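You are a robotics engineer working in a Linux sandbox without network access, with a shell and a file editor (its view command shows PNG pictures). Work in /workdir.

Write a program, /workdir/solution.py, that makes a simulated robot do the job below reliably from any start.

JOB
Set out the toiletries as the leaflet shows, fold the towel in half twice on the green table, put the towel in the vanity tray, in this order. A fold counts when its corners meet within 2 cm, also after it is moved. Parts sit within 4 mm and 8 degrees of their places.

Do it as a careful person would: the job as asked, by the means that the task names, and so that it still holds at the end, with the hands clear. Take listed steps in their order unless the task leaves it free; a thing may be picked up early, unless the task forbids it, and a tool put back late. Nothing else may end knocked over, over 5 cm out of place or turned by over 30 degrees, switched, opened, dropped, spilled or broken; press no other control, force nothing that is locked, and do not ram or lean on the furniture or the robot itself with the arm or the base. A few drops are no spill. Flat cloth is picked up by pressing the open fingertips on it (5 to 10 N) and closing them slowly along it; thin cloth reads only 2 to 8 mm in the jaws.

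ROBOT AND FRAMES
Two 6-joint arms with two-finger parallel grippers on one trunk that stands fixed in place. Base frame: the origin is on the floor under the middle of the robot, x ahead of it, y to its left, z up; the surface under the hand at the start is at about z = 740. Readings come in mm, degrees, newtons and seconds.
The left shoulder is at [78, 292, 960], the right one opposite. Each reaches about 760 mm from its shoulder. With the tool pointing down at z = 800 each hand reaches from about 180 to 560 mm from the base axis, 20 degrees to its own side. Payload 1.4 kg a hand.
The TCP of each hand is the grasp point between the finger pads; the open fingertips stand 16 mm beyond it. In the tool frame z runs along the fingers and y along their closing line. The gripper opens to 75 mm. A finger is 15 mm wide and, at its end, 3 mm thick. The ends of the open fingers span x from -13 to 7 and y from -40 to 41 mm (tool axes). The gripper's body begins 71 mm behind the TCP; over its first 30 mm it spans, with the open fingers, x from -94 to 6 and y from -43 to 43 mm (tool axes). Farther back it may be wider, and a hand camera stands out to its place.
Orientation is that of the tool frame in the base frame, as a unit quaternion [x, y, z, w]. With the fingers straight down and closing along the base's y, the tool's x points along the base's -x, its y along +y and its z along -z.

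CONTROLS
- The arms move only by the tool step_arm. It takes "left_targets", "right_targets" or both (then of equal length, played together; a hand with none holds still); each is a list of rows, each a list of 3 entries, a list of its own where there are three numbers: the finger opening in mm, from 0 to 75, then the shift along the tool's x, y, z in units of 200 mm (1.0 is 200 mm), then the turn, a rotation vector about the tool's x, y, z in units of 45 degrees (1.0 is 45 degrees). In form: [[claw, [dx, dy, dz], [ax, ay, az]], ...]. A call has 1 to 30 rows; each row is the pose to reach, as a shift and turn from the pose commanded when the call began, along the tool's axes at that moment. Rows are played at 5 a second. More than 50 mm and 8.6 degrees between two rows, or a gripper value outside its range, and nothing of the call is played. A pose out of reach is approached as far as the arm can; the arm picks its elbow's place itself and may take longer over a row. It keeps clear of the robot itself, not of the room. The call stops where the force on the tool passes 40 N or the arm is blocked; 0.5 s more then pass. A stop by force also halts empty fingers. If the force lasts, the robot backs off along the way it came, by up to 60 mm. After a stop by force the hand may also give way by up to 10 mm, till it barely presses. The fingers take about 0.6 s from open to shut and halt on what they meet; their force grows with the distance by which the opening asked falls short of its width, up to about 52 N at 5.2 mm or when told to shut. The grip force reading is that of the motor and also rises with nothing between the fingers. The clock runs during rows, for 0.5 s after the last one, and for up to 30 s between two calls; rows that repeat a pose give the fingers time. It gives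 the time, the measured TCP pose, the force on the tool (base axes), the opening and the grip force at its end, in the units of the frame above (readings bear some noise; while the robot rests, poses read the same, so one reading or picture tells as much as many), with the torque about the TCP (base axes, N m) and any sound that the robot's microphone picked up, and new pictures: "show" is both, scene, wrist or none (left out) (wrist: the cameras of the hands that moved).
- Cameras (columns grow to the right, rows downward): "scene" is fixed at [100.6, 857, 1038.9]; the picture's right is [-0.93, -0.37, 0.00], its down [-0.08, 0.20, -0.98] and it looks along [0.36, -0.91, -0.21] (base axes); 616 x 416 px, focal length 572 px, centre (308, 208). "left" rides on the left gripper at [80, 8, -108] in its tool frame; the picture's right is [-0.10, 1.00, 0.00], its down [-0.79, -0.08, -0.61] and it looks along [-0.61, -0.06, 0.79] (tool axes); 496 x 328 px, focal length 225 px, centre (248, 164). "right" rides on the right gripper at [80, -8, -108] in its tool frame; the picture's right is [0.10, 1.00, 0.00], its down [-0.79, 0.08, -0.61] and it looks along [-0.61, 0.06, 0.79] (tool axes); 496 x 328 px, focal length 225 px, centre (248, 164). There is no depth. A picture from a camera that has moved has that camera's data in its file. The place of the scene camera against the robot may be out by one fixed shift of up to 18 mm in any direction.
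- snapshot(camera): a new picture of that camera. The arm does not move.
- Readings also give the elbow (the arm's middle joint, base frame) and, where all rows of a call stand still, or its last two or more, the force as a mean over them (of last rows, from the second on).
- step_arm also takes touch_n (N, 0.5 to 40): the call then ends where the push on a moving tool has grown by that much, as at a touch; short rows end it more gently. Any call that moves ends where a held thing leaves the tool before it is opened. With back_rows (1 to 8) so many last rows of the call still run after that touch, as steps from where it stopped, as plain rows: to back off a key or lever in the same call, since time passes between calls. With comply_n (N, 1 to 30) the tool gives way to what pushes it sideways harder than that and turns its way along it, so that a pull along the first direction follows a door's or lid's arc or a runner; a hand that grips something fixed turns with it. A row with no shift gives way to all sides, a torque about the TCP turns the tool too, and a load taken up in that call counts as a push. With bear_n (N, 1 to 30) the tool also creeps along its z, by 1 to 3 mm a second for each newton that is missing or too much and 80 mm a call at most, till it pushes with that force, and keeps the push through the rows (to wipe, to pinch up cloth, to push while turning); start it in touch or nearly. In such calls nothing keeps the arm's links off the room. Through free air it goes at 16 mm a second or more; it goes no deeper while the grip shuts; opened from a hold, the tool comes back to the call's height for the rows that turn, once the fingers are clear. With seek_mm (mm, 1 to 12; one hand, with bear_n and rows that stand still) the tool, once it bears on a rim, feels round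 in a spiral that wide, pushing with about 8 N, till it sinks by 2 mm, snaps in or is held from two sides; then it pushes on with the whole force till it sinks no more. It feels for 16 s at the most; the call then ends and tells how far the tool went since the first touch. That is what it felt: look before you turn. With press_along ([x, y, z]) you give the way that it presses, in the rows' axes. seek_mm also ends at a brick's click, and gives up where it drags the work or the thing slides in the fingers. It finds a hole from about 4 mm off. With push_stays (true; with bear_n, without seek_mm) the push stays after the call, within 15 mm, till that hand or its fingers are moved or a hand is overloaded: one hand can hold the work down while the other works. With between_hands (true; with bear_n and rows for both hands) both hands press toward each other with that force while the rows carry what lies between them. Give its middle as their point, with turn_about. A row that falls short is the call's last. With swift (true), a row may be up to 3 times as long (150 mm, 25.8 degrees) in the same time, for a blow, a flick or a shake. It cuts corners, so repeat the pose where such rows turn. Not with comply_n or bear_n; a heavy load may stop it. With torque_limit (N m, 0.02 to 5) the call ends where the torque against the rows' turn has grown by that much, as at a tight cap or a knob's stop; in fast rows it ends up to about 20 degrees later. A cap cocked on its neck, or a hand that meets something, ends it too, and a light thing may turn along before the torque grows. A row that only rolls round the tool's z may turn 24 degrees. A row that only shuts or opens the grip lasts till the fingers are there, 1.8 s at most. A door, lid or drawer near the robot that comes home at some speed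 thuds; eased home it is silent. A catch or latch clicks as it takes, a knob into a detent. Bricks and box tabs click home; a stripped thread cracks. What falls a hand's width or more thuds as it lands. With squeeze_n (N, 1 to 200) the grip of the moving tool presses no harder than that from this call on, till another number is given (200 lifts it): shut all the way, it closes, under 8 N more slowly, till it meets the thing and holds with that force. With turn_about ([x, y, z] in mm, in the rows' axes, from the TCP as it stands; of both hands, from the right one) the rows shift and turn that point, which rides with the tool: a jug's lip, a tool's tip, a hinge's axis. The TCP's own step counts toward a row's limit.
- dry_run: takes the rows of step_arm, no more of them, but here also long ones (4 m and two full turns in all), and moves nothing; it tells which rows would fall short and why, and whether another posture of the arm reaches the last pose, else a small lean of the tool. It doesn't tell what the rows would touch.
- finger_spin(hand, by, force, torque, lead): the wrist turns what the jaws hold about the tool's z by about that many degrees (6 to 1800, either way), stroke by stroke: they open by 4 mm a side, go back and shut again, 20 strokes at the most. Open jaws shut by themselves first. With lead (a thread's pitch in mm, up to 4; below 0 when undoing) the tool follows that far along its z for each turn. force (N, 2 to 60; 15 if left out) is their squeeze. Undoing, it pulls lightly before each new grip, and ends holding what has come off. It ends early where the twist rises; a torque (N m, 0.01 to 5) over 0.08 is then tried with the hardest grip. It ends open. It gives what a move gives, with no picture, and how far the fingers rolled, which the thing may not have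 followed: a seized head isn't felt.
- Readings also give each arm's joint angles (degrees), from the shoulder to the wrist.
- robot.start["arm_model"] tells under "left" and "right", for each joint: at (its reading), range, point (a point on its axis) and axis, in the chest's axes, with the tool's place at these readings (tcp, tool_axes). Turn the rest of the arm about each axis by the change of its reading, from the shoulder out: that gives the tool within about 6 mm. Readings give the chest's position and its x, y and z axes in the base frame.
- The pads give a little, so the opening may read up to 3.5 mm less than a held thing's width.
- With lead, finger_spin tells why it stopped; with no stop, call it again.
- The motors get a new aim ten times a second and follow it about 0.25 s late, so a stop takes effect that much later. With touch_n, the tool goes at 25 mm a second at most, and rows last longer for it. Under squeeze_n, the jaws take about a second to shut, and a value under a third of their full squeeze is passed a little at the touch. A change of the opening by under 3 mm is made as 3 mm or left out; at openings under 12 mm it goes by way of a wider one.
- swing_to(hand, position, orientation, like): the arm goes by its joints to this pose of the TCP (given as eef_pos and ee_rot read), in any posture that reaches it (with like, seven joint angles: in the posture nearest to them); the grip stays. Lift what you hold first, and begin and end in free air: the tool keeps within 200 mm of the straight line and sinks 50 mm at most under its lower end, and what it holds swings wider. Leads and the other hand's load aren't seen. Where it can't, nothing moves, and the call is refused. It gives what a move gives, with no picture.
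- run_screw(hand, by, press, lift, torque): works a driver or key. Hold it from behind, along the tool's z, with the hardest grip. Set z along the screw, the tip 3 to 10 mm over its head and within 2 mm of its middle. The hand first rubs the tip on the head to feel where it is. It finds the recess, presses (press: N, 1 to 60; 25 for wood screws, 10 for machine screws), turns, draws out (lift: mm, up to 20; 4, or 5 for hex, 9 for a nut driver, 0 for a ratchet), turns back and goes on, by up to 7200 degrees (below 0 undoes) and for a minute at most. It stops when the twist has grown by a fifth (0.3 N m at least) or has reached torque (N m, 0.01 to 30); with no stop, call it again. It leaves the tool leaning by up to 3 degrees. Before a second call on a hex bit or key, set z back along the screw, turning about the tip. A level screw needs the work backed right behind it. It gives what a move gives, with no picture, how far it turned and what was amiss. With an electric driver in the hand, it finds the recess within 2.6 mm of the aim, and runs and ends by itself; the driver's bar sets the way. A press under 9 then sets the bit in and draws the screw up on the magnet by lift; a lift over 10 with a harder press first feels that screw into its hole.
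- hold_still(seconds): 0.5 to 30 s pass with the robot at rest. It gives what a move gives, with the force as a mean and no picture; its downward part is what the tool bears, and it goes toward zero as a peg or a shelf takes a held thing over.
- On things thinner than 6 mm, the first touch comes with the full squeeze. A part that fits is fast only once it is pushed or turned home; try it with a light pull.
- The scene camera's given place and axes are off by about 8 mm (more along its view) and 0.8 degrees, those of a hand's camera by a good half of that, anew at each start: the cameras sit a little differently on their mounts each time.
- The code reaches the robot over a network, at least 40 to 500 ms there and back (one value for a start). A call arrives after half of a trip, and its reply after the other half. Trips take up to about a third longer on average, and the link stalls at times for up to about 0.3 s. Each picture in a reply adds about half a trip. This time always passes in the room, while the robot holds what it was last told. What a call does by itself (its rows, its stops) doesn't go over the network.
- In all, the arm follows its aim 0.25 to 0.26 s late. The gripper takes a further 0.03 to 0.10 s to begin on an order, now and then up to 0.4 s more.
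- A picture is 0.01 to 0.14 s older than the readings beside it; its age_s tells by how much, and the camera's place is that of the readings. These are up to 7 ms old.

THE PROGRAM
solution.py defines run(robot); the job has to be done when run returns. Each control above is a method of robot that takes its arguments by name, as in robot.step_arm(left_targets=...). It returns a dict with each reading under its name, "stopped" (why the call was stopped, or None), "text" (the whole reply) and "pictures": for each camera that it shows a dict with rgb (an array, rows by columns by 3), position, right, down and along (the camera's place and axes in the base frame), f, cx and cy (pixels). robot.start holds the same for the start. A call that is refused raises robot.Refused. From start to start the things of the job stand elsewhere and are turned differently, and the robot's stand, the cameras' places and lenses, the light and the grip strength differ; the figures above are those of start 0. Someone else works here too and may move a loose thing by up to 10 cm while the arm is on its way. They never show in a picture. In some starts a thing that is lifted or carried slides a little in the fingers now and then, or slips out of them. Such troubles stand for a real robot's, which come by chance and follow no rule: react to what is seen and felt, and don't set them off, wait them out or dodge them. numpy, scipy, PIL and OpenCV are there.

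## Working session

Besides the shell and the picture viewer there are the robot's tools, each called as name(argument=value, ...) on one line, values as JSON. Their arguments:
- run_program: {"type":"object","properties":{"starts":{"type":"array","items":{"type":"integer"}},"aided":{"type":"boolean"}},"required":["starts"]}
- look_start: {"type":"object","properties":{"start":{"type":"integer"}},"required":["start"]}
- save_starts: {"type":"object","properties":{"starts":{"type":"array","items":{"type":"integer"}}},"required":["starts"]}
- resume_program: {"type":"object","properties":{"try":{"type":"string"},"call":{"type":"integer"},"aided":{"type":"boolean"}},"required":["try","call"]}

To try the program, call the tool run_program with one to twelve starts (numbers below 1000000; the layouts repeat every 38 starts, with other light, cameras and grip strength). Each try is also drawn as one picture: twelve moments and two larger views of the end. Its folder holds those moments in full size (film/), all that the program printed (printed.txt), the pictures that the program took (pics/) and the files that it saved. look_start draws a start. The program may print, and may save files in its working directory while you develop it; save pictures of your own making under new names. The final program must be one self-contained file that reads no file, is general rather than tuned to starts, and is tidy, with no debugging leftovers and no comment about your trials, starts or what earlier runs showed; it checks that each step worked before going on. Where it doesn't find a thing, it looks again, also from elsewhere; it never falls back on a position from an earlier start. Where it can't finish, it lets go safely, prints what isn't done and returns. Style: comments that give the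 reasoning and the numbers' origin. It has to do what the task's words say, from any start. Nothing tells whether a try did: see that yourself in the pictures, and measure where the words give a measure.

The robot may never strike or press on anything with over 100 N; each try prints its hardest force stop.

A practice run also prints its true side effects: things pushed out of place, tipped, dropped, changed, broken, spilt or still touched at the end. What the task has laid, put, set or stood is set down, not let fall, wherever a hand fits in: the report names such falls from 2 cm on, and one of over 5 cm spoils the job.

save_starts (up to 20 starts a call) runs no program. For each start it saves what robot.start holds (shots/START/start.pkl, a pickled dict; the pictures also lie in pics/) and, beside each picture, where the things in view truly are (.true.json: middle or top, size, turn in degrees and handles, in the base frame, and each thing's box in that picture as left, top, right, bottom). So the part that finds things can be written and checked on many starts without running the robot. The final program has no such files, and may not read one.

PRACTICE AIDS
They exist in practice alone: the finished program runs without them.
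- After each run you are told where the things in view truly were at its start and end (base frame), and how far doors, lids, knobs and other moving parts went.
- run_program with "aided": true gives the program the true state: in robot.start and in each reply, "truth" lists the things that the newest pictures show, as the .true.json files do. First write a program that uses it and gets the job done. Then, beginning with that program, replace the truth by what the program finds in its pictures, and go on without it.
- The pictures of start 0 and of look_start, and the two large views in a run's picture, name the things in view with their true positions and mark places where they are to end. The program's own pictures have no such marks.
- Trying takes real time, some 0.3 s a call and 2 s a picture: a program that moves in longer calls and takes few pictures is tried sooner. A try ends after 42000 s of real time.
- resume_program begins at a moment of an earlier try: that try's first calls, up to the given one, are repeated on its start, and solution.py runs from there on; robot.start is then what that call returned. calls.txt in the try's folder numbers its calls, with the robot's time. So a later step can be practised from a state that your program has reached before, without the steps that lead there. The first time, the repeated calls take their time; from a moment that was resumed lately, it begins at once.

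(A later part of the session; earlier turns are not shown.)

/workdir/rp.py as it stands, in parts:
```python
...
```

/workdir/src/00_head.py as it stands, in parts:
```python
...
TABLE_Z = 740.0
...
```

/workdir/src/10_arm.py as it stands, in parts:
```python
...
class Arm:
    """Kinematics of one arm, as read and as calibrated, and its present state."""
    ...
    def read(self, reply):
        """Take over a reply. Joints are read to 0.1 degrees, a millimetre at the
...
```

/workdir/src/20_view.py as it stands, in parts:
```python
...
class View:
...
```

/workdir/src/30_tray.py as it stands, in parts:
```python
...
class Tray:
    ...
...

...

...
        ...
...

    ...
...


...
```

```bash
                gaps.append(knot[2] if len(knot) > 2 else gaps[-1])
            turns = turn_of(R[1:] @ R[:-1].transpose(0, 2, 1))
            knots[arm] = p, R, turns, gaps
            spans = np.maximum(spans, np.maximum(norm(np.diff(p, axis=0)) / speed, norm(turns) / 30))
        share = timing(spans)
        leg = np.minimum(share.astype(int), len(spans) - 1)
        part = (share - leg)[:, None]
        tracks = {}
        for arm, (p, R, turns, gaps) in knots.items():
            angles, reached = arm.solve(p[leg] + part * (p[leg + 1] - p[leg]), turn(part * turns[leg]) @ R[leg], arm.q)
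            if not reached.all(): note("unreached rows", arm.name, int((~reached).sum()), len(reached), p[-1])  #dbg
            tracks[arm] = angles, np.interp(share, np.arange(len(gaps)), gaps)
        self.track(tracks, **options)

    def move(self, arm, *path, **options):
        self.move_all({arm: path}, **options)

    def swing(self, goals, speed=190.0):
        """Move by the joints to {arm: angles}, which stays in reach all the way."""
        seconds = 1e-3
        for arm, q in goals.items():
            p, R = arm.pose(np.linspace(arm.q, q, 11))
            seconds = max(seconds, 10 * norm(np.diff(p, axis=0)).max() / speed,
                          10 * norm(turn_of(R[1:] @ R[:-1].transpose(0, 2, 1))).max() / 32)
        share = timing([seconds])[:, None]
        self.track({arm: (arm.q + share * (q - arm.q), arm.gap) for arm, q in goals.items()})

    def settle(self, arm, p, R, within=(0.7, 0.7, 1.5), tries=4):
        """Nudge the joints until the readings put the hand at the pose."""
        goal = arm.solve(p, R, arm.q)[0]
        for _ in range(tries):
            if norm((arm.pose()[0] - p) / within) < 1:
                break
            miss, lead = goal - arm.q - arm.slack, arm.command - arm.q
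            way = np.sign(miss)
            # A joint that is already being pulled the right way needs only that much more.
            pull = way * np.maximum(way * lead, 0.85 * DRAG)
            command = np.where(np.abs(miss) > 0.04, goal + way * PLAY + pull, arm.q + 0.8 * lead)
            self.play({arm: (command[None], arm.gap)})

    def grip(self, arm, gap, rows=1, **options):
        """Work the fingers, over that many rows, with the arm at rest."""
        self.play({arm: (np.tile(arm.command, (rows, 1)), np.linspace(arm.gap, gap, rows + 1)[1:])}, **options)

    def look(self, arm):
        return View(arm, self.robot.snapshot(camera=arm.name)["pictures"][arm.name])


def timing(spans):
    """How far along legs of these durations (s) each row is, easing in and out over two rows."""
    ends = np.r_[0, np.cumsum(spans)]
    steps = np.convolve(np.ones(int(np.ceil(5 * ends[-1]))), [1, 2, 1])
    return np.interp(np.cumsum(steps) / steps.sum() * ends[-1], ends, np.arange(len(ends)))


E
cat > src/20_view.py <<'E'
# ---------------------------------------------------------------- pictures

def camera_axes(picture):
    return turn(turn_of(np.c_[picture["right"], picture["down"], picture["along"]]))


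def log_colour(rgb):
    """log(red / green) and log(blue / green): these hardly change in a shadow."""
    logs = np.log(cv2.GaussianBlur(rgb.astype(np.float32), (0, 0), 0.8) + 3)
    return logs[..., 0] - logs[..., 1], logs[..., 2] - logs[..., 1]


def table_colour(rgb):
    """The table's colour in one camera. All colours are measured against it,
    which takes out the cast of that camera and of the light."""
    red, blue = log_colour(rgb)
    green = (red + blue < -0.18) & (red < 0.04) & (red > -0.4) & (blue > -0.45) & (rgb[..., 1] > 45)
    return np.array([np.median(red[green]), np.median(blue[green])]) if green.any() else np.array([-0.19, -0.17])


class View:
    """One hand picture with the calibrated pose of its camera."""

    def __init__(self, arm, picture):
        self.arm, self.opening = arm, arm.opening
        self.f, self.middle = picture["f"], np.array([picture["cx"], picture["cy"]]) - 0.5
        self.size = np.array(picture["rgb"].shape[1::-1])
        self.rgb = picture["rgb"] * np.exp([-arm.white[0], 0, -arm.white[1]]).astype(np.float32)
        self.light = self.rgb.mean(2)
        self.red, self.blue = log_colour(self.rgb)
        # The picture's own pose is given more finely than the joint readings.
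        R = camera_axes(picture) @ arm.eye_axes.T
        read_p, read_R = arm.chain(arm.q)[:2]
        miss = np.r_[picture["position"] - R @ arm.eye - read_p[0], turn_of(R @ read_R[0].T)]
        self.q = arm.q + np.linalg.solve(arm.jacobian(arm.q)[0], miss) + arm.slack
        self.place()

    def place(self):
        """Work out the camera's pose and what its own hand hides, by the present calibration."""
        self.eye, self.axes = self.arm.camera(*self.arm.pose(self.q))
        finger = np.array([(7, 0, 15), (7, 3, 15), (-6, 0, 16), (6, 24, -60), (6, 28, -72), (6, 19, -45),
                           (6, 0, -72), (-94, 0, -58), (-94, 24, -72)], float)
        parts = [(finger + [0, self.opening / 2, 0]) * [1, side, 1] for side in (-1, 1)]
        parts.append(grid([-94.0, 6.0], [-45.0, 45.0], [-100.0, -63.0]).reshape(-1, 3))
        hand = np.zeros(self.light.shape, np.uint8)
        for part in parts:
            cv2.fillConvexPoly(hand, cv2.convexHull(np.rint(self.project(part, *self.arm.mount())).astype(np.int32)), 1)
        self.free = cv2.dilate(hand, np.ones((5, 5), np.uint8)) == 0

    def project(self, points, eye=None, axes=None):
        local = (points - self.eye) @ self.axes if eye is None else (points - eye) @ axes
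        return local[..., :2] / np.maximum(local[..., 2:], 1) * self.f + self.middle

    def rays(self, pixels):
        return at((pixels - self.middle) / self.f, 1.0) @ self.axes.T

    def hit(self, pixels, z):
        """Where the pixels' rays meet the level z."""
        rays = self.rays(pixels)
        return self.eye + rays * ((z - self.eye[2]) / np.minimum(rays[..., 2:], -1e-3))

    def sample(self, image, points):
        """What an image of this view shows at points in the room (0 outside the picture)."""
        return pick(image, self.project(points))

    def table(self):
        return self.free & (self.red < 0.11) & (self.red + self.blue < 0.16) & (self.light > 14)

    def wood(self):
        return self.free & (self.red > 0.37) & (self.blue < -0.08)


def pick(image, pixels):
    return ndimage.map_coordinates(np.asarray(image, np.float32), [pixels[..., 1], pixels[..., 0]], order=1)


def strongest(slopes, offsets):
    """For each row of slopes across an edge: where it peaks, to a fraction of a step, and how high."""
    rows, i = np.arange(len(slopes)), slopes[:, 1:-1].argmax(1) + 1
    before, peak, after = slopes[rows, i - 1], slopes[rows, i], slopes[rows, i + 1]
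    fraction = np.clip(0.5 * (before - after) / (before - 2 * peak + after - 1e-9), -0.5, 0.5)
    proper = (peak >= np.maximum(before, after)) & (np.minimum(before, after) > 0)
    return offsets[i] + fraction * (offsets[1] - offsets[0]), peak * proper


E
cat > src/30_tray.py <<'E'
# ---------------------------------------------------------------- the tray

# The tray's own frame: origin on the floor under its middle, x along the row of wells from the soap's
# toward the bottles', y from that row toward the towel's compartment. Sizes as measured on the tray.
TRAY_HALF = np.array([138.0, 142.0])
TRAY_TOP = TABLE_Z + 24
TRAY_FLOOR = TABLE_Z + 6
BAY_MIDDLE, BAY_HALF = np.array([0.0, 34.0]), np.array([130.0, 100.0])
WELL_Y = -104.0
ROUND_WELLS = [(110.0, 16.4), (60.0, 16.4), (10.0, 16.4), (-100.0, 24.6)]  # x, radius
SQUARE_WELL_X, SQUARE_WELL_HALF = -40.0, np.array([12.3, 18.3])
BEVEL = 0.7  # rims are rounded, so their dark side shows this much wider


class Tray:
    """Where the tray stands."""

    def __init__(self, x, y, yaw):
        self.origin, self.yaw, self.axes = np.array([x, y, 0.0]), yaw, turn(yaw * UP)

    def to_room(self, points):
        return np.asarray(points) @ self.axes.T + self.origin

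    def to_own(self, points):
        return (points - self.origin) @ self.axes


def tray_edges(eye):
    """Points on the tray's edges that show well from `eye` (tray frame), the level direction toward their
    brighter or wooden side, and whether they stand against the table. The light comes from above, so
    tops are bright and walls dark; a wall seen nearly edge-on blurs two edges and is left out."""
    points, sides, outer = [], [], []

    def add(xy, side, z, shows, outline=False):
        points.append(at(xy, z)[shows])
        sides.append(at(side, 0.0)[shows])
        outer.append(np.full(shows.sum(), outline))

    def facing(xy, normal):
        return ((eye[:2] - xy) * normal).sum(1) / (eye[2] - TRAY_TOP)

    def rectangle(middle, half, count):
        normal = np.repeat([[1, 0], [0, 1], [-1, 0], [0, -1]], count, 0)
        along = np.tile(np.linspace(-1, 1, count + 2)[1:-1], 4)[:, None] * normal[:, ::-1]
        return middle + (normal + along) * half, normal

    xy, out = rectangle(0, TRAY_HALF, 28)
    add(xy, -out, TRAY_TOP, facing(xy, out) < -0.02, True)
    add(xy, -out, TABLE_Z, facing(xy, out) > 0.3, True)
    add(xy, -out, TRAY_TOP, facing(xy, out) > 0.3)
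    for middle, half, count in ((BAY_MIDDLE, BAY_HALF, 24), ([SQUARE_WELL_X, WELL_Y], SQUARE_WELL_HALF, 4)):
        xy, out = rectangle(middle, half + BEVEL, count)
        add(xy, out, TRAY_TOP, facing(xy, -out) > 0.25)
    out = heading(np.arange(0, 360, 18))[:, :2]
    for x, radius in ROUND_WELLS:
        xy = [x, WELL_Y] + (radius + BEVEL) * out
        add(xy, out, TRAY_TOP, (facing(xy, -out) > 0.25) | (radius < 20))  # the deep wells are dark all round
    return np.concatenate(points), np.concatenate(sides), np.concatenate(outer)


class TrayFit:
    """The camera's pose in the tray's frame, found by laying the tray's edges on those of a picture."""

    def __init__(self, view, tray, reaches=(16, 11, 7, 4, 2.5, 2), trust=0.03):
        self.view = view
        eye, axes = tray.to_own(view.eye), tray.axes.T @ view.axes
        warmth = view.rgb[..., 0] - view.rgb[..., 1]

        def camera(x):  # turns are in fifths of a degree, about a millimetre on the table
            return eye + x[:3], turn(x[3:6] / 5) @ axes

        x = np.zeros(7)
        for reach in reaches:
            points, sides, outer = tray_edges(camera(x)[0])
            pixels = view.project(points, *camera(x))
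            along = unit(view.project(points + np.cross(sides, UP), *camera(x)) - pixels)
            across = view.project(points + sides, *camera(x)) - pixels
            across = unit(across - along * (across * along).sum(1, keepdims=True))
            offsets = np.arange(-reach - 3, reach + 3.1, 0.5)
            lines = pixels[:, None] + offsets[:, None] * across[:, None]
            values = np.where(outer[:, None], pick(warmth, lines), pick(view.light, lines))
            slopes = ndimage.gaussian_filter1d(values, 1.5, axis=1, order=1)[:, 5:-5]
            red, free = pick(view.red, lines), pick(view.free, lines) > 0.9
            beyond = np.where(outer[:, None], red[:, :-10] < 0.17, red[:, :-10] > 0.3)
            found, height = strongest(slopes * (beyond & (red[:, 10:] > 0.3) & free[:, 10:] & free[:, :-10]),
                                      offsets[5:-5])
            seen = height > 0.8
            points, across, inner = points[seen], across[seen], ~outer[seen]
            edge = pixels[seen] + found[seen, None] * across

            def misses(x):  # blur moves a light-to-dark edge toward the dark, by about 0.3 px
                miss = ((view.project(points, *camera(x)) - edge) * across).sum(1) + inner * (x[6] - 0.3)
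                return np.r_[miss, trust * x[:6], 3 * x[6]]

            x, J, miss = robust_fit(misses, x, len(points), max(reach / 6, 0.4))
        self.eye, self.axes = camera(x)
        self.spread = 0.4 ** 2 * np.linalg.inv(J.T @ J)[:6, :6]
        agree = np.abs(miss) < 0.7
        self.count, self.inner = agree.sum(), (agree & inner).sum()
        self.good = self.count > max(50, 0.7 * len(agree)) and self.inner > 25

    def tray(self):
        """Where the tray stands if the view's own pose is right."""
        R = self.view.axes @ self.axes.T
        middle = self.view.hit(self.view.project(TRAY_TOP * UP, self.eye, self.axes), TRAY_TOP)
        return Tray(middle[0], middle[1], bearing(R[:, 0]))


def robust_fit(misses, x, count, scale, rounds=5):
    """Gauss-Newton steps in which the first `count` misses weigh less the farther they exceed `scale`."""
    for _ in range(rounds):
        miss = misses(x)
        weight = np.ones(len(miss))
        weight[:count] = (1 + (miss[:count] / scale) ** 2) ** -0.5
        J = np.array([misses(x + 0.01 * step) - miss for step in np.eye(len(x))]).T / 0.01 * weight[:, None]
        x = x - np.linalg.lstsq(J, miss * weight, rcond=None)[0]
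    return x, J, misses(x)[:count]


def spot_tray(view):
    """The best place for a tray-sized square of wood with green around it, and its score (1 is perfect)."""
    cells = grid(np.arange(100, 950, 8.0), np.arange(-750, 750, 8.0))
    wood, table = (view.sample(image, at(cells, TRAY_TOP - 8)) for image in (view.wood(), view.table()))
    around = at(grid(*[np.arange(-272, 273, 8.0)] * 2), 0.0)
    best = []
    for yaw in range(-45, 45, 5):
        out = np.abs(around @ turn(yaw * UP)).max(2)
        inside, ring = (out < 140).astype(np.float32), ((out > 140) & (out < 190)).astype(np.float32)
        score = (cv2.filter2D(wood, -1, inside - ring, borderType=cv2.BORDER_CONSTANT)
                 + cv2.filter2D(table, -1, 0.5 * ring - inside, borderType=cv2.BORDER_CONSTANT))
        best.append((score.max() / (inside + 0.5 * ring).sum(), *cells.reshape(-1, 2)[score.argmax()], yaw))
    return max(best)


def find_tray(view):
    """Fit the tray with no guess. Its outline is nearly square, so the wells tell which way it faces."""
    score, x, y, yaw = spot_tray(view)
    if score < 0.2:
        return None
    fit = max((TrayFit(view, Tray(x, y, yaw + quarter)) for quarter in (0, 90, 180, -90)), key=lambda f: f.inner)
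    return fit if fit.good else None


# ---------------------------------------------------------------- calibration

# Likely sizes of Arm.errors: the wrist's joints are read worst.
ERROR_SIZES = np.array([0.6, 0.8, 0.8, 3, 3, 3, 10, 6, 6, 0.4, 0.4, 0.4, 5, 5, 5])


def fingertip_pixels(views):
    """The open fingers are the only thing that stays put and dark in all of a hand's pictures."""
    mean = np.mean([view.rgb.max(2) for view in views], 0)
    arm, tips = views[0].arm, []
    for column, row in views[0].project(TIP_MARKS, arm.eye, arm.eye_axes).astype(int):
        window = mean[row - 30:row + 35, column - 35:column + 35]
        dark = cv2.resize(window, None, fx=4, fy=4) < (np.percentile(window, 2) + np.percentile(window, 60)) / 2
        labels = ndimage.label(dark)[0]
        rows, columns = np.nonzero(labels == np.bincount(labels[-1], minlength=2)[1:].argmax() + 1)
        if not len(rows):
            raise Failure("the fingers do not show in the %s camera" % arm.name)
        tips.append([column - 35.5 + (columns[rows < rows.min() + 10].mean() + 0.5) / 4, row - 30.5 + rows.min() / 4])
    return np.array(tips)


def adjust(tray, fits, tips):
    """Choose the arms' errors and the tray's place that best explain all fits and fingertip pixels."""
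    arms = list(dict.fromkeys(fit.view.arm for fit in fits))
    own = {arm: [fit for fit in fits if fit.view.arm is arm] for arm in arms}
    # What the model leaves unexplained: about 0.4 mm and 0.08 degrees a view.
    weights = {arm: np.array([np.linalg.inv(np.linalg.cholesky(fit.spread + 0.4 ** 2 * np.eye(6))) for fit in own[arm]])
               for arm in arms}

    def misses(x):
        place, seen, rest = Tray(*x[:3]), [], []
        for arm, errors in zip(arms, x[3:].reshape(-1, 15)):
            arm.errors = errors
            eyes, axes = arm.camera(*arm.pose(np.array([fit.view.q for fit in own[arm]])))
            turns = turn_of(place.axes.T @ axes @ np.array([fit.axes.T for fit in own[arm]]))
            seen.append(apply(weights[arm], np.c_[place.to_own(eyes) - [fit.eye for fit in own[arm]], 5 * turns]))
            rest.append(errors / ERROR_SIZES)
            if arm in tips:
                rest.append((own[arm][0].view.project(TIP_MARKS, *arm.mount()) - tips[arm]).ravel() / 0.4)
        return np.concatenate([np.concatenate(seen).ravel()] + rest)

    x = np.concatenate([[*tray.origin[:2], tray.yaw]] + [arm.errors for arm in arms])
    for scale in (30, 3):
        x, _, miss = robust_fit(misses, x, 6 * len(fits), scale, rounds=4)
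    if len(tips) == 2: note("adjust", norm(miss.reshape(-1, 6)), x)  #dbg
    for fit in fits:
        fit.view.place()
    return Tray(*x[:3])


def calibration_postures(view, tray, count):
    """Postures of the view's arm that show the tray and between them tell most about the arm's errors."""
    arm = view.arm
    q = np.random.default_rng(0).uniform([-40, -5, 45, 20, 55, -85], [40, 55, 125, 84, 125, 85], (12000, 6))
    q[:, 0] += arm.axes[0, 2] * bearing(tray.origin - arm.base)
    p, R = arm.pose(q)
    balls = hand_balls(OPEN)
    room = p[:, None] + balls[:, :3] @ R.transpose(0, 2, 1)
    own = tray.to_own(room)
    # The room is not mapped yet: stay high, short of the leaflet, near the tray and off the other arm.
    safe = ((room[..., 2] - balls[:, 3] > 885) & (own[..., 0] < 110) & (own[..., 1] - balls[:, 3] > -260)
            & (room[..., 0] > 190) & (room[..., 1] * np.sign(arm.base[1]) > -130)).all(1)
    marks = tray.to_room(at(grid([-120, -40, 40, 120], [-130, -80, 30, 130]).reshape(-1, 2), TRAY_TOP))

    def pixels(q):
        eyes, axes = arm.camera(*arm.pose(q))
        return view.project(marks, eyes[:, None], axes)

    q = q[safe]
    shown = pick(view.free, pixels(q))
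    keep = shown.mean(1) >= min(0.75, np.sort(shown.mean(1))[-60:].min(initial=1))
    q, shown = q[keep], shown[keep]
    errors, before, slopes = arm.errors, pixels(q), []
    for step in np.diag(0.1 * ERROR_SIZES):
        arm.errors = errors + step
        slopes.append((10 * (pixels(q) - before) * shown[..., None]).reshape(len(q), -1))
    arm.errors = errors
    gains = np.einsum("ink,jnk->nij", slopes, slopes)
    known, chosen = np.eye(15), []
    for _ in range(min(count, len(q))):
        worth = np.linalg.slogdet(known + gains)[1]
        worth[chosen] = -np.inf
        chosen.append(worth.argmax())
        known = known + gains[chosen[-1]]
    return sorted(q[chosen], key=lambda angles: angles[5])


def calibrate(body):
    """Find the tray and use it as the gauge for both arms. Returns it and the views taken."""
    views, first = [], None
    for arm in body.arms:
        body.anchor(arm)
    for left, right in ((25, 25), (0, 45), (50, 5), (-25, 20)):
        body.swing({body.left: PARKED + [left, 0, 0, 0, 0, 0], body.right: PARKED + [right, 0, 0, 0, 0, 0]})
        views += [body.look(arm) for arm in body.arms]
        first = max(filter(None, map(find_tray, views[-2:])), key=lambda fit: fit.count, default=None)
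        if first:
            break
    else:
        raise Failure("the vanity tray was not found")
    fits, tips = [first], {}
    tray = adjust(first.tray(), fits, tips)
    for arm in sorted(body.arms, key=lambda arm: arm is not first.view.arm):
        own = [view for view in views if view.arm is arm]
        for q in calibration_postures(own[0], tray, 7):
            body.swing({other: q if other is arm else PARKED for other in body.arms})
            own.append(body.look(arm))
            views.append(own[-1])
            fit = TrayFit(own[-1], tray)
            note("cal view", arm.name, q, fit.count, fit.inner, fit.good)  #dbg
            fit = fit if fit.good else find_tray(own[-1])
            if fit and abs(wrap(fit.tray().yaw - tray.yaw)) < 30:
                fits.append(fit)
                tray = adjust(tray, fits, tips)
        if sum(fit.view.arm is arm for fit in fits) < 3:
            raise Failure("the %s camera could not measure the tray" % arm.name)
        tips[arm] = fingertip_pixels(own)
        tray = adjust(tray, fits, tips)
    for view in views:
        view.place()
    return tray, views


E
cat > src/dev.py <<'E'

# ======== development only
import pickle as _pickle, time as _time, traceback as _tb, zlib as _zlib
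_LOG = []; _NOTES = []; _T = {}
def note(*a):
    s = ' '.join(np.array2string(x, precision=1 if np.abs(x).max(initial=0) > 30 else 2, suppress_small=True, max_line_width=400).replace('\n', '') if isinstance(x, np.ndarray) else ('%.2f' % x if isinstance(x, (float, np.floating)) else str(x)) for x in a)
    _NOTES.append('[%d] %s' % (len(_LOG) - 1, s))
def truth(name):
    return _T.get(name)
def _keep(r):
    r = dict(r)
    for t in r.get('truth') or []:
        _T[t['name'] + ('_top' if 'top' in t else '')] = t
    r['pictures'] = {k: dict(v, rgb=cv2.imencode('.png', v['rgb'])[1]) for k, v in r.get('pictures', {}).items()}
    return r
class _Logged:
    def __init__(s, robot):
        s._r = robot; s.start = robot.start; s.Refused = robot.Refused; _LOG.append(('start', {}, _keep(robot.start)))
    def __getattr__(s, n):
        def f(**k):
            try: r = getattr(s._r, n)(**k)
            except s.Refused as e:
                _LOG.append((n, k, str(e))); note('REFUSED', n, str(e)); raise
            _LOG.append((n, k, _keep(r)))
            extra = [x + ': ' + str(r[x]) for x in r if not x.startswith(('left_', 'right_', 'chest', 'left joints', 'right joints')) and x not in ('stopped', 'text', 'time_s', 'truth', 'pictures', 'taken')]
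            if extra: note('   >>', n, *extra)
            return r
        return f
_run = run
def run(robot):
    t = _time.time(); c = _time.process_time()
    try: _run(_Logged(robot))
    except Exception:
        note(_tb.format_exc()); print(_tb.format_exc()[-300:])
    note('real', _time.time() - t, 'cpu', _time.process_time() - c)
    _pickle.dump(_LOG, open('log.pkl', 'wb')); open('notes.txt', 'w').write('\n'.join(_NOTES) + '\n')
E
cat > build.py <<'E'
"""build.py [exp file] | build.py final"""
import sys,glob
arg=sys.argv[1] if len(sys.argv)>1 else None
src=''.join(open(f).read() for f in sorted(glob.glob('/workdir/src/[0-9]*.py')))
if arg=='final':
    src=''.join(l for l in src.splitlines(True) if not l.rstrip().endswith('#dbg')).rstrip()+'\n'
else:
    if arg: src+=open(arg).read()
    src+=open('/workdir/src/dev.py').read()
compile(src,'solution.py','exec')
open('/workdir/solution.py','w').write(src)
E
cat > rp.py <<'E'
"""offline helpers: load the sources and replay a logged try"""
import glob,pickle,sys,numpy as np,cv2
from PIL import Image
np.set_printoptions(linewidth=200,suppress=True,precision=2)
for _f in sorted(glob.glob('/workdir/src/[0-9]*.py')): exec(compile(open(_f).read(),_f,'exec'))
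if 'run' not in globals(): run=None
exec(open('/workdir/src/dev.py').read())
NOTES=_NOTES
class End(BaseException): pass
def unpack(r):
    return dict(r,pictures={k:dict(v,rgb=cv2.imdecode(v['rgb'],1)) for k,v in r['pictures'].items()})
def load(d): return pickle.load(open(glob.glob(f'/workdir/runs/{d}/log.pkl')[0],'rb'))
class Replay:
    class Refused(Exception): pass
    def __init__(s,d,stop=None): s.L=load(d); s.i=0; s.start=unpack(s.L[0][2]); s.stop=stop or len(s.L)
    def __getattr__(s,n):
        def f(**k):
            s.i+=1
            if s.i>=min(len(s.L),s.stop+1) or s.L[s.i][0]!=n: raise End(f'{s.i} {n}')
            r=s.L[s.i][2]
            if isinstance(r,str): raise s.Refused(r)
            return unpack(r)
        return f
def sheet(ims,out='v/a.png',cols=4,scale=1):
    ims=[cv2.resize(np.ascontiguousarray(i),None,fx=scale,fy=scale,interpolation=cv2.INTER_CUBIC if scale>1 else cv2.INTER_AREA) for i in ims]
    h=max(i.shape[0] for i in ims);w=max(i.shape[1] for i in ims)
    M=np.zeros((h*-(-len(ims)//cols),w*min(cols,len(ims)),3),np.uint8)
    for k,i in enumerate(ims): M[k//cols*h:k//cols*h+i.shape[0],k%cols*w:k%cols*w+i.shape[1]]=i
    Image.fromarray(M).save('/workdir/'+out)
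def label(im,t):
    im=np.ascontiguousarray(im).copy(); cv2.putText(im,str(t),(4,14),0,0.5,(255,255,0)); return im
def pics(d,lo=0,hi=10**9,cam=None):
    return [label(p['rgb'],f'{i} {c}') for i,(n,k,r) in enumerate(load(d)) if lo<=i<=hi and not isinstance(r,str) for c,p in unpack(r)['pictures'].items() if cam in(None,c)]
E
cat > exp/e1.py <<'E'
def run(robot):
    body = Body(robot)
    tray, views = calibrate(body)
    note('tray', tray.origin, tray.yaw, truth('vanity tray'))
    body.swing({a: PARKED for a in body.arms})
    arm = min(body.arms, key=lambda a: norm(a.base[:2] - tray.origin[:2]))
    rng = np.random.default_rng(0)
    for k in range(5):
        p = tray.to_room([rng.uniform(-60, 60), rng.uniform(0, 60), 830]); R = tool(bearing(p - arm.base), 20 if norm(p[:2]-arm.base[:2]) < 520 else 48)
        body.move(arm, (p + 70 * UP, R), (p, R))
        note('move', arm.pose()[0] - p)
        for d in ([0, 0, 0], rng.normal(0, 2, 3)):
            p = p + d
            e = []
            for i in range(4):
                body.settle(arm, p, R, tries=1); e.append(arm.pose()[0] - p)
            note('   settle', *e)
    p = tray.to_room([-80, 34, 800]); R = tool(bearing(p - arm.base), 5 if norm(p[:2]-arm.base[:2]) < 460 else 20)
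    body.move(arm, (p, R, 40))
    for z in range(775, 700, -6):
        q = arm.solve(at(p, z), R, arm.q)[0]
        body.play({arm: (q[None], 40)})
        pp, RR = arm.pose()
        note('press', z, pp, 'tip', (pp + RR @ [7, 0, 15])[2], (pp + RR @ [0, 0, 16])[2], arm.force, arm.command - arm.q)
    body.move(arm, (p + 100 * UP, R))
E
python3 build.py exp/e1.py; python3 - <<'E'
from rp import *
import time
for s in range(0,38):
    S=pickle.load(open(f'shots/{s}/start.pkl','rb'))
    o=[]
    for h in ['left','right']:
        a=Arm(h,S); v=View(a,S['pictures'][h]); t=time.time(); f=find_tray(v)
        o+=[h,round(float(spot_tray(v)[0]),2),(int(f.count),int(f.inner),f.tray().origin[:2].round().tolist(),round(f.tray().yaw)) if f else None]
        if f and s in(1,8,19,12): 
            for hh in ['left','right']:
                a=Arm(hh,S); print(np.array(calibration_postures(View(a,S['pictures'][hh]),f.tray(),7)).round()[::3].tolist())
    print(s,*o,round(time.time()-t,1))
E
```

```text
0 left 0.55 (103, 75, [559.0, -133.0], -3) right 0.62 (112, 56, [530.0, -101.0], 90) 0.2
[[54.0, 31.0, 85.0, 49.0, 111.0, -75.0], [32.0, 45.0, 65.0, 25.0, 56.0, 27.0], [40.0, 47.0, 52.0, 71.0, 91.0, 84.0]]
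[[6.0, 4.0, 53.0, 59.0, 89.0, -78.0], [-6.0, 41.0, 67.0, 47.0, 82.0, -17.0], [25.0, 35.0, 78.0, 41.0, 117.0, 82.0]]
[[56.0, 42.0, 67.0, 67.0, 118.0, -80.0], [30.0, 45.0, 65.0, 25.0, 56.0, 27.0], [39.0, 47.0, 52.0, 71.0, 91.0, 84.0]]
[[41.0, 1.0, 52.0, 62.0, 120.0, -82.0], [11.0, 13.0, 103.0, 24.0, 57.0, 18.0], [39.0, 0.0, 55.0, 68.0, 101.0, 80.0]]
1 left 0.22 (56, 35, [662.0, -151.0], 2) right 0.55 (120, 85, [643.0, -116.0], 0) 0.4
2 left 0.73 (136, 98, [400.0, -169.0], -3) right 0.68 (125, 66, [423.0, -163.0], 0) 0.2
3 left 0.47 (109, 81, [562.0, -164.0], 0) right 0.63 (117, 76, [552.0, -201.0], -3) 0.2
4 left 0.48 None right 0.66 (76, 40, [585.0, -230.0], -1) 0.2
5 left 0.59 (142, 110, [556.0, -163.0], -1) right 0.61 (97, 54, [547.0, -178.0], 1) 0.2
6 left 0.42 (103, 74, [568.0, -159.0], 2) right 0.67 (97, 48, [564.0, -184.0], 91) 0.2
7 left 0.4 (82, 62, [579.0, -139.0], 5) right 0.62 (80, 64, [558.0, -181.0], 1) 0.2
[[47.0, 2.0, 93.0, 83.0, 98.0, -84.0], [38.0, 17.0, 106.0, 25.0, 89.0, 11.0], [30.0, -1.0, 63.0, 59.0, 58.0, 80.0]]
[[32.0, -4.0, 52.0, 79.0, 113.0, -74.0], [15.0, -3.0, 124.0, 36.0, 56.0, 6.0], [23.0, -3.0, 62.0, 66.0, 63.0, 84.0]]
8 left 0.59 (122, 95, [464.0, -81.0], 2) right 0.56 None 0.2
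9 left 0.14 None right 0.78 (150, 79, [426.0, -230.0], -2) 0.2
10 left 0.33 None right 0.57 None 0.2
11 left 0.45 None right 0.7 (76, 29, [517.0, -234.0], -4) 0.2
[[56.0, 19.0, 46.0, 42.0, 123.0, -83.0], [59.0, 18.0, 98.0, 33.0, 118.0, 25.0], [53.0, 35.0, 69.0, 72.0, 85.0, 85.0]]
[[-21.0, 10.0, 100.0, 79.0, 64.0, -83.0], [-16.0, 1.0, 124.0, 25.0, 66.0, -46.0], [19.0, 25.0, 88.0, 73.0, 115.0, 58.0]]
[[35.0, 21.0, 94.0, 58.0, 56.0, -84.0], [54.0, 16.0, 107.0, 21.0, 112.0, 9.0], [28.0, 15.0, 104.0, 59.0, 57.0, 80.0]]
[[-22.0, 10.0, 100.0, 79.0, 64.0, -83.0], [30.0, 34.0, 78.0, 77.0, 86.0, 24.0], [-20.0, 9.0, 124.0, 33.0, 56.0, 82.0]]
12 left 0.62 (167, 124, [465.0, -261.0], 0) right 0.72 (175, 110, [443.0, -270.0], 5) 0.3
13 left 0.6 None right 0.7 (107, 49, [473.0, -130.0], -1) 0.2
14 left 0.54 (145, 103, [511.0, -230.0], -1) right 0.68 None 0.2
15 left 0.41 (68, 43, [531.0, -156.0], -1) right 0.66 (76, 38, [582.0, -157.0], -89) 0.2
16 left 0.61 (129, 99, [475.0, -180.0], 2) right 0.73 (132, 82, [469.0, -159.0], 4) 0.2
17 left 0.71 (134, 103, [428.0, -70.0], 2) right 0.71 (88, 51, [415.0, -50.0], 1) 0.2
18 left 0.56 (132, 99, [494.0, -223.0], -2) right 0.74 (138, 88, [508.0, -228.0], -1) 0.2
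[[-13.0, 21.0, 94.0, 58.0, 56.0, -84.0], [32.0, -2.0, 123.0, 31.0, 120.0, 31.0], [16.0, 31.0, 81.0, 46.0, 91.0, 60.0]]
[[40.0, 4.0, 53.0, 59.0, 89.0, -78.0], [36.0, 30.0, 88.0, 22.0, 57.0, -10.0], [23.0, 9.0, 124.0, 33.0, 56.0, 82.0]]
19 left 0.35 (70, 49, [550.0, 233.0], 48) right 0.43 None 0.2
20 left 0.49 (125, 92, [519.0, -273.0], 0) right 0.65 (120, 78, [530.0, -273.0], 0) 0.2
21 left 0.41 (110, 71, [522.0, -126.0], -3) right 0.65 (135, 89, [572.0, -182.0], -3) 0.2
22 left 0.5 (107, 66, [556.0, -230.0], -8) right 0.69 (111, 87, [549.0, -172.0], 1) 0.2
23 left 0.52 None right 0.74 (144, 95, [468.0, -166.0], 4) 0.2
24 left 0.59 (141, 109, [515.0, -85.0], 3) right 0.59 None 0.2
25 left 0.49 (136, 103, [488.0, -274.0], -3) right 0.64 (93, 42, [549.0, -268.0], -85) 0.2
26 left 0.1 None right 0.7 (79, 32, [474.0, -265.0], 1) 0.2
27 left 0.57 (104, 80, [571.0, -137.0], 1) right 0.57 (94, 61, [540.0, -106.0], 92) 0.2
28 left 0.62 (148, 110, [436.0, -163.0], -2) right 0.68 (168, 97, [470.0, -170.0], -1) 0.2
29 left 0.3 None right 0.58 (149, 109, [529.0, -165.0], 5) 0.2
30 left 0.46 (114, 89, [481.0, -243.0], 0) right 0.69 (96, 49, [522.0, -293.0], -2) 0.2
31 left 0.43 None right 0.59 None 0.2
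32 left 0.51 None right 0.67 (80, 44, [583.0, -172.0], -2) 0.2
33 left 0.62 (151, 110, [477.0, -167.0], 4) right 0.66 (156, 95, [474.0, -166.0], 2) 0.2
34 left 0.66 (159, 84, [558.0, 242.0], 45) right 0.35 (89, 85, [559.0, 188.0], 44) 0.2
35 left 0.5 (121, 91, [482.0, -92.0], 0) right 0.72 (122, 74, [502.0, -120.0], 3) 0.2
36 left 0.44 (67, 39, [608.0, -136.0], -10) right 0.43 None 0.2
37 left 0.57 (132, 101, [518.0, -149.0], -2) right 0.64 (138, 70, [530.0, -130.0], -1) 0.2
```

```bash
cd /workdir; cat > ed.py <<'E'
def sub(f,*pairs):
    f='/workdir/'+f; s=open(f).read()
    for a,b in zip(pairs[::2],pairs[1::2]):
        assert s.count(a)==1,(s.count(a),a)
        s=s.replace(a,b)
    open(f,'w').write(s)
def between(f,a,b,new):
    f='/workdir/'+f; s=open(f).read(); assert s.count(a)==1,(s.count(a),a); i=s.index(a); j=s.index(b,i) if b else len(s)
    open(f,'w').write(s[:i]+new+s[j:])
E
python3 - <<'E'
from ed import *
sub('src/30_tray.py',
"def tray_edges(eye):","def tray_edges(eye, rough):",
"""    add(xy, -out, TRAY_TOP, facing(xy, out) < -0.02, True)
    add(xy, -out, TABLE_Z, facing(xy, out) > 0.3, True)
""","""    add(xy, -out, TRAY_TOP, facing(xy, out) < -0.02, True)
    add(xy, -out, TABLE_Z, facing(xy, out) > (-0.02 if rough else 0.3), True)
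    if rough:  # from far off, only the outline cannot be mistaken for another edge
        return np.concatenate(points), np.concatenate(sides), np.concatenate(outer)
""",
"reaches=(16, 11, 7, 4, 2.5, 2), trust=0.03","reaches=(20, 12, 8, 6, 4, 2.5, 2), trust=0.05",
"tray_edges(camera(x)[0])","tray_edges(camera(x)[0], reach > 10)",
"""        self.count, self.inner = agree.sum(), (agree & inner).sum()
        self.good = self.count > max(50, 0.7 * len(agree)) and self.inner > 25
""","""        wells = (np.abs(points[:, 1] - WELL_Y) < 28) & (np.abs(points[:, 0]) < 130)
        self.count, self.wells = agree.sum(), (agree & wells).sum()
        self.good = self.count > max(50, 0.7 * len(agree)) and self.wells > max(16, 0.6 * wells.sum())
""","key=lambda f: f.inner","key=lambda f: f.wells","fit.count, fit.inner, fit.good","fit.count, fit.wells, fit.good",
"key=lambda fit: fit.count, default=None)\n        if first:","key=lambda fit: fit.wells, default=None)\n        if first and first.wells > 35:")
from rp import *
import time
o=[]
for s in range(0,38):
    S=pickle.load(open(f'shots/{s}/start.pkl','rb'))
    for h in ['left','right']:
        a=Arm(h,S); v=View(a,S['pictures'][h]); t=time.time(); f=find_tray(v)
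        o+=[f'{s}{h[0]}',(int(f.count),int(f.wells),round(f.tray().yaw)) if f else None]
print(*o)
E
python3 build.py exp/e1.py
```

```text
0l (112, 59, 1) 0r None 1l None 1r (120, 62, 0) 2l (136, 69, -3) 2r (125, 33, 0) 3l (110, 48, 0) 3r None 4l (123, 56, -1) 4r None 5l (141, 70, -1) 5r None 6l (100, 36, 2) 6r None 7l (81, 31, 5) 7r (81, 31, 1) 8l (122, 59, 2) 8r (53, 23, -4) 9l None 9r (150, 53, -2) 10l None 10r (66, 50, 0) 11l (82, 38, 1) 11r None 12l (167, 69, 0) 12r (175, 69, 5) 13l (129, 72, -3) 13r None 14l (145, 65, -1) 14r None 15l (52, 17, 2) 15r None 16l (132, 62, 2) 16r (132, 50, 4) 17l (132, 73, 2) 17r None 18l (131, 64, -2) 18r (138, 70, -1) 19l None 19r None 20l (125, 56, 0) 20r (119, 45, 0) 21l (116, 45, -3) 21r (135, 60, -3) 22l (142, 55, -2) 22r (112, 44, 1) 23l None 23r (146, 71, 4) 24l (141, 74, 3) 24r None 25l (136, 60, -3) 25r None 26l None 26r None 27l (128, 64, 3) 27r None 28l (149, 64, -2) 28r (168, 27, -1) 29l None 29r (150, 72, 5) 30l None 30r (97, 30, -2) 31l None 31r None 32l (88, 40, -1) 32r (82, 23, -2) 33l (149, 71, 4) 33r (157, 22, 2) 34l (159, 23, 45) 34r None 35l (120, 62, 0) 35r (122, 54, 3) 36l (86, 41, -5) 36r None 37l (132, 58, -2) 37r None
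```

run_program(starts=[0,26,19], aided=true)

```text
start 0: the program ran to its end; ended at 111 s after 79 calls; force stops 0; side effects: van tray is still touched; picture: runs/008_start0/film.png
truly, at the start (base frame, mm): lotion bottle middle [371.0, 185.0, 779.0], turned 177.0 degrees; mouthwash bottle middle [467.0, 154.0, 779.0], turned 16.0 degrees; bath gel bottle middle [321.0, -171.0, 779.0], turned -171.0 degrees; dental kit middle [473.0, -358.0, 785.0], turned 52.0 degrees; wrapped soap middle [318.0, 3.0, 750.0], turned -2.0 degrees; towel middle [483.0, 265.0, 760.0], its own corners [[502.0, 305.0, 743.0], [526.0, 184.0, 744.0], [438.0, 149.0, 744.0], [431.0, 386.0, 743.0]], 31% lying open; green table top [630.0, 170.0, 740.0], turned -90.0 degrees; vanity tray top [520.0, -91.0, 746.0], turned -90.0 degrees; vanity tray middle [520.0, -125.0, 752.0], turned -90.0 degrees
truly, at the end (base frame, mm): lotion bottle middle [371.0, 185.0, 779.0], turned 177.0 degrees; mouthwash bottle middle [467.0, 154.0, 779.0], turned 16.0 degrees; bath gel bottle middle [321.0, -171.0, 779.0], turned -171.0 degrees; dental kit middle [473.0, -358.0, 785.0], turned 52.0 degrees; wrapped soap middle [318.0, 3.0, 750.0], turned -2.0 degrees; towel middle [483.0, 265.0, 760.0], its own corners [[502.0, 305.0, 743.0], [526.0, 184.0, 744.0], [438.0, 149.0, 744.0], [431.0, 386.0, 743.0]], 31% lying open; green table top [630.0, 170.0, 740.0], turned -90.0 degrees; vanity tray top [520.0, -91.0, 746.0], turned -90.0 degrees; vanity tray middle [520.0, -125.0, 752.0], turned -90.0 degrees; leaflet middle [835.0, 14.0, 873.0], turned -82.0 degrees
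._r, n)(**k)
             ~~~~~~~~~~~~~~~~^^^^^
           ~~~~~~~~~~~~^^
Refused: row 1 steps farther than a row can; nothing moved

start 26: the program ran to its end; ended at 131 s after 83 calls; force stops 0; side effects: van tray is still touched; picture: runs/008_start26/film.png
truly, at the start (base frame, mm): lotion bottle middle [380.0, -43.0, 779.0], turned -157.0 degrees; mouthwash bottle middle [368.0, -458.0, 779.0], turned -52.0 degrees; bath gel bottle middle [427.0, 29.0, 779.0], turned 111.0 degrees; dental kit middle [266.0, -412.0, 785.0], turned 105.0 degrees; wrapped soap middle [279.0, -288.0, 750.0], turned -2.0 degrees; towel middle [427.0, 111.0, 764.0], its own corners [[442.0, 132.0, 743.0], [488.0, 38.0, 743.0], [413.0, -4.0, 799.0], [351.0, 206.0, 743.0]], 29% lying open; green table top [580.0, 20.0, 740.0], turned -90.0 degrees; vanity tray top [470.0, -241.0, 746.0], turned -90.0 degrees; vanity tray middle [470.0, -275.0, 752.0], turned -90.0 degrees
truly, at the end (base frame, mm): lotion bottle middle [380.0, -43.0, 779.0], turned -157.0 degrees; mouthwash bottle middle [368.0, -458.0, 779.0], turned -52.0 degrees; dental kit middle [266.0, -412.0, 785.0], turned 105.0 degrees; wrapped soap middle [279.0, -288.0, 750.0], turned -2.0 degrees; towel middle [427.0, 111.0, 764.0], its own corners [[442.0, 132.0, 743.0], [488.0, 38.0, 743.0], [413.0, -4.0, 799.0], [351.0, 206.0, 743.0]], 29% lying open; green table top [580.0, 20.0, 740.0], turned -90.0 degrees; vanity tray top [470.0, -241.0, 746.0], turned -90.0 degrees; vanity tray middle [470.0, -275.0, 752.0], turned -90.0 degrees; leaflet middle [765.0, -173.0, 873.0], turned -84.0 degrees
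._r, n)(**k)
             ~~~~~~~~~~~~~~~~^^^^^
           ~~~~~~~~~~~~^^
Refused: row 1 steps farther than a row can; nothing moved

start 19: the program ran to its end; ended at 126 s after 95 calls; force stops 0; side effects: van tray is still touched; picture: runs/008_start19/film.png
truly, at the start (base frame, mm): lotion bottle middle [235.0, 246.0, 779.0], turned -159.0 degrees; mouthwash bottle middle [397.0, 119.0, 779.0], turned -100.0 degrees; bath gel bottle middle [389.0, 295.0, 779.0], turned -135.0 degrees; dental kit middle [433.0, 67.0, 785.0], turned -46.0 degrees; wrapped soap middle [536.0, -25.0, 750.0], turned -45.0 degrees; towel middle [313.0, 524.0, 761.0], its own corners [[291.0, 548.0, 743.0], [411.0, 520.0, 744.0], [382.0, 442.0, 765.0], [192.0, 518.0, 743.0]], 29% lying open; green table top [467.0, 495.0, 740.0], turned -45.0 degrees; vanity tray top [573.0, 233.0, 746.0], turned -45.0 degrees
truly, at the end (base frame, mm): lotion bottle middle [235.0, 246.0, 779.0], turned -159.0 degrees; mouthwash bottle middle [397.0, 119.0, 779.0], turned -100.0 degrees; bath gel bottle middle [389.0, 295.0, 779.0], turned -135.0 degrees; dental kit middle [433.0, 67.0, 785.0], turned -46.0 degrees; wrapped soap middle [536.0, -25.0, 750.0], turned -45.0 degrees; towel middle [313.0, 524.0, 761.0], its own corners [[291.0, 548.0, 743.0], [411.0, 520.0, 744.0], [382.0, 442.0, 765.0], [192.0, 518.0, 743.0]], 29% lying open; vanity tray top [574.0, 233.0, 746.0], turned -45.0 degrees; vanity tray middle [598.0, 209.0, 752.0], turned -45.0 degrees; leaflet middle [669.0, 507.0, 873.0], turned -48.0 degrees
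._r, n)(**k)
             ~~~~~~~~~~~~~~~~^^^^^
           ~~~~~~~~~~~~^^
Refused: row 1 steps farther than a row can; nothing moved
```

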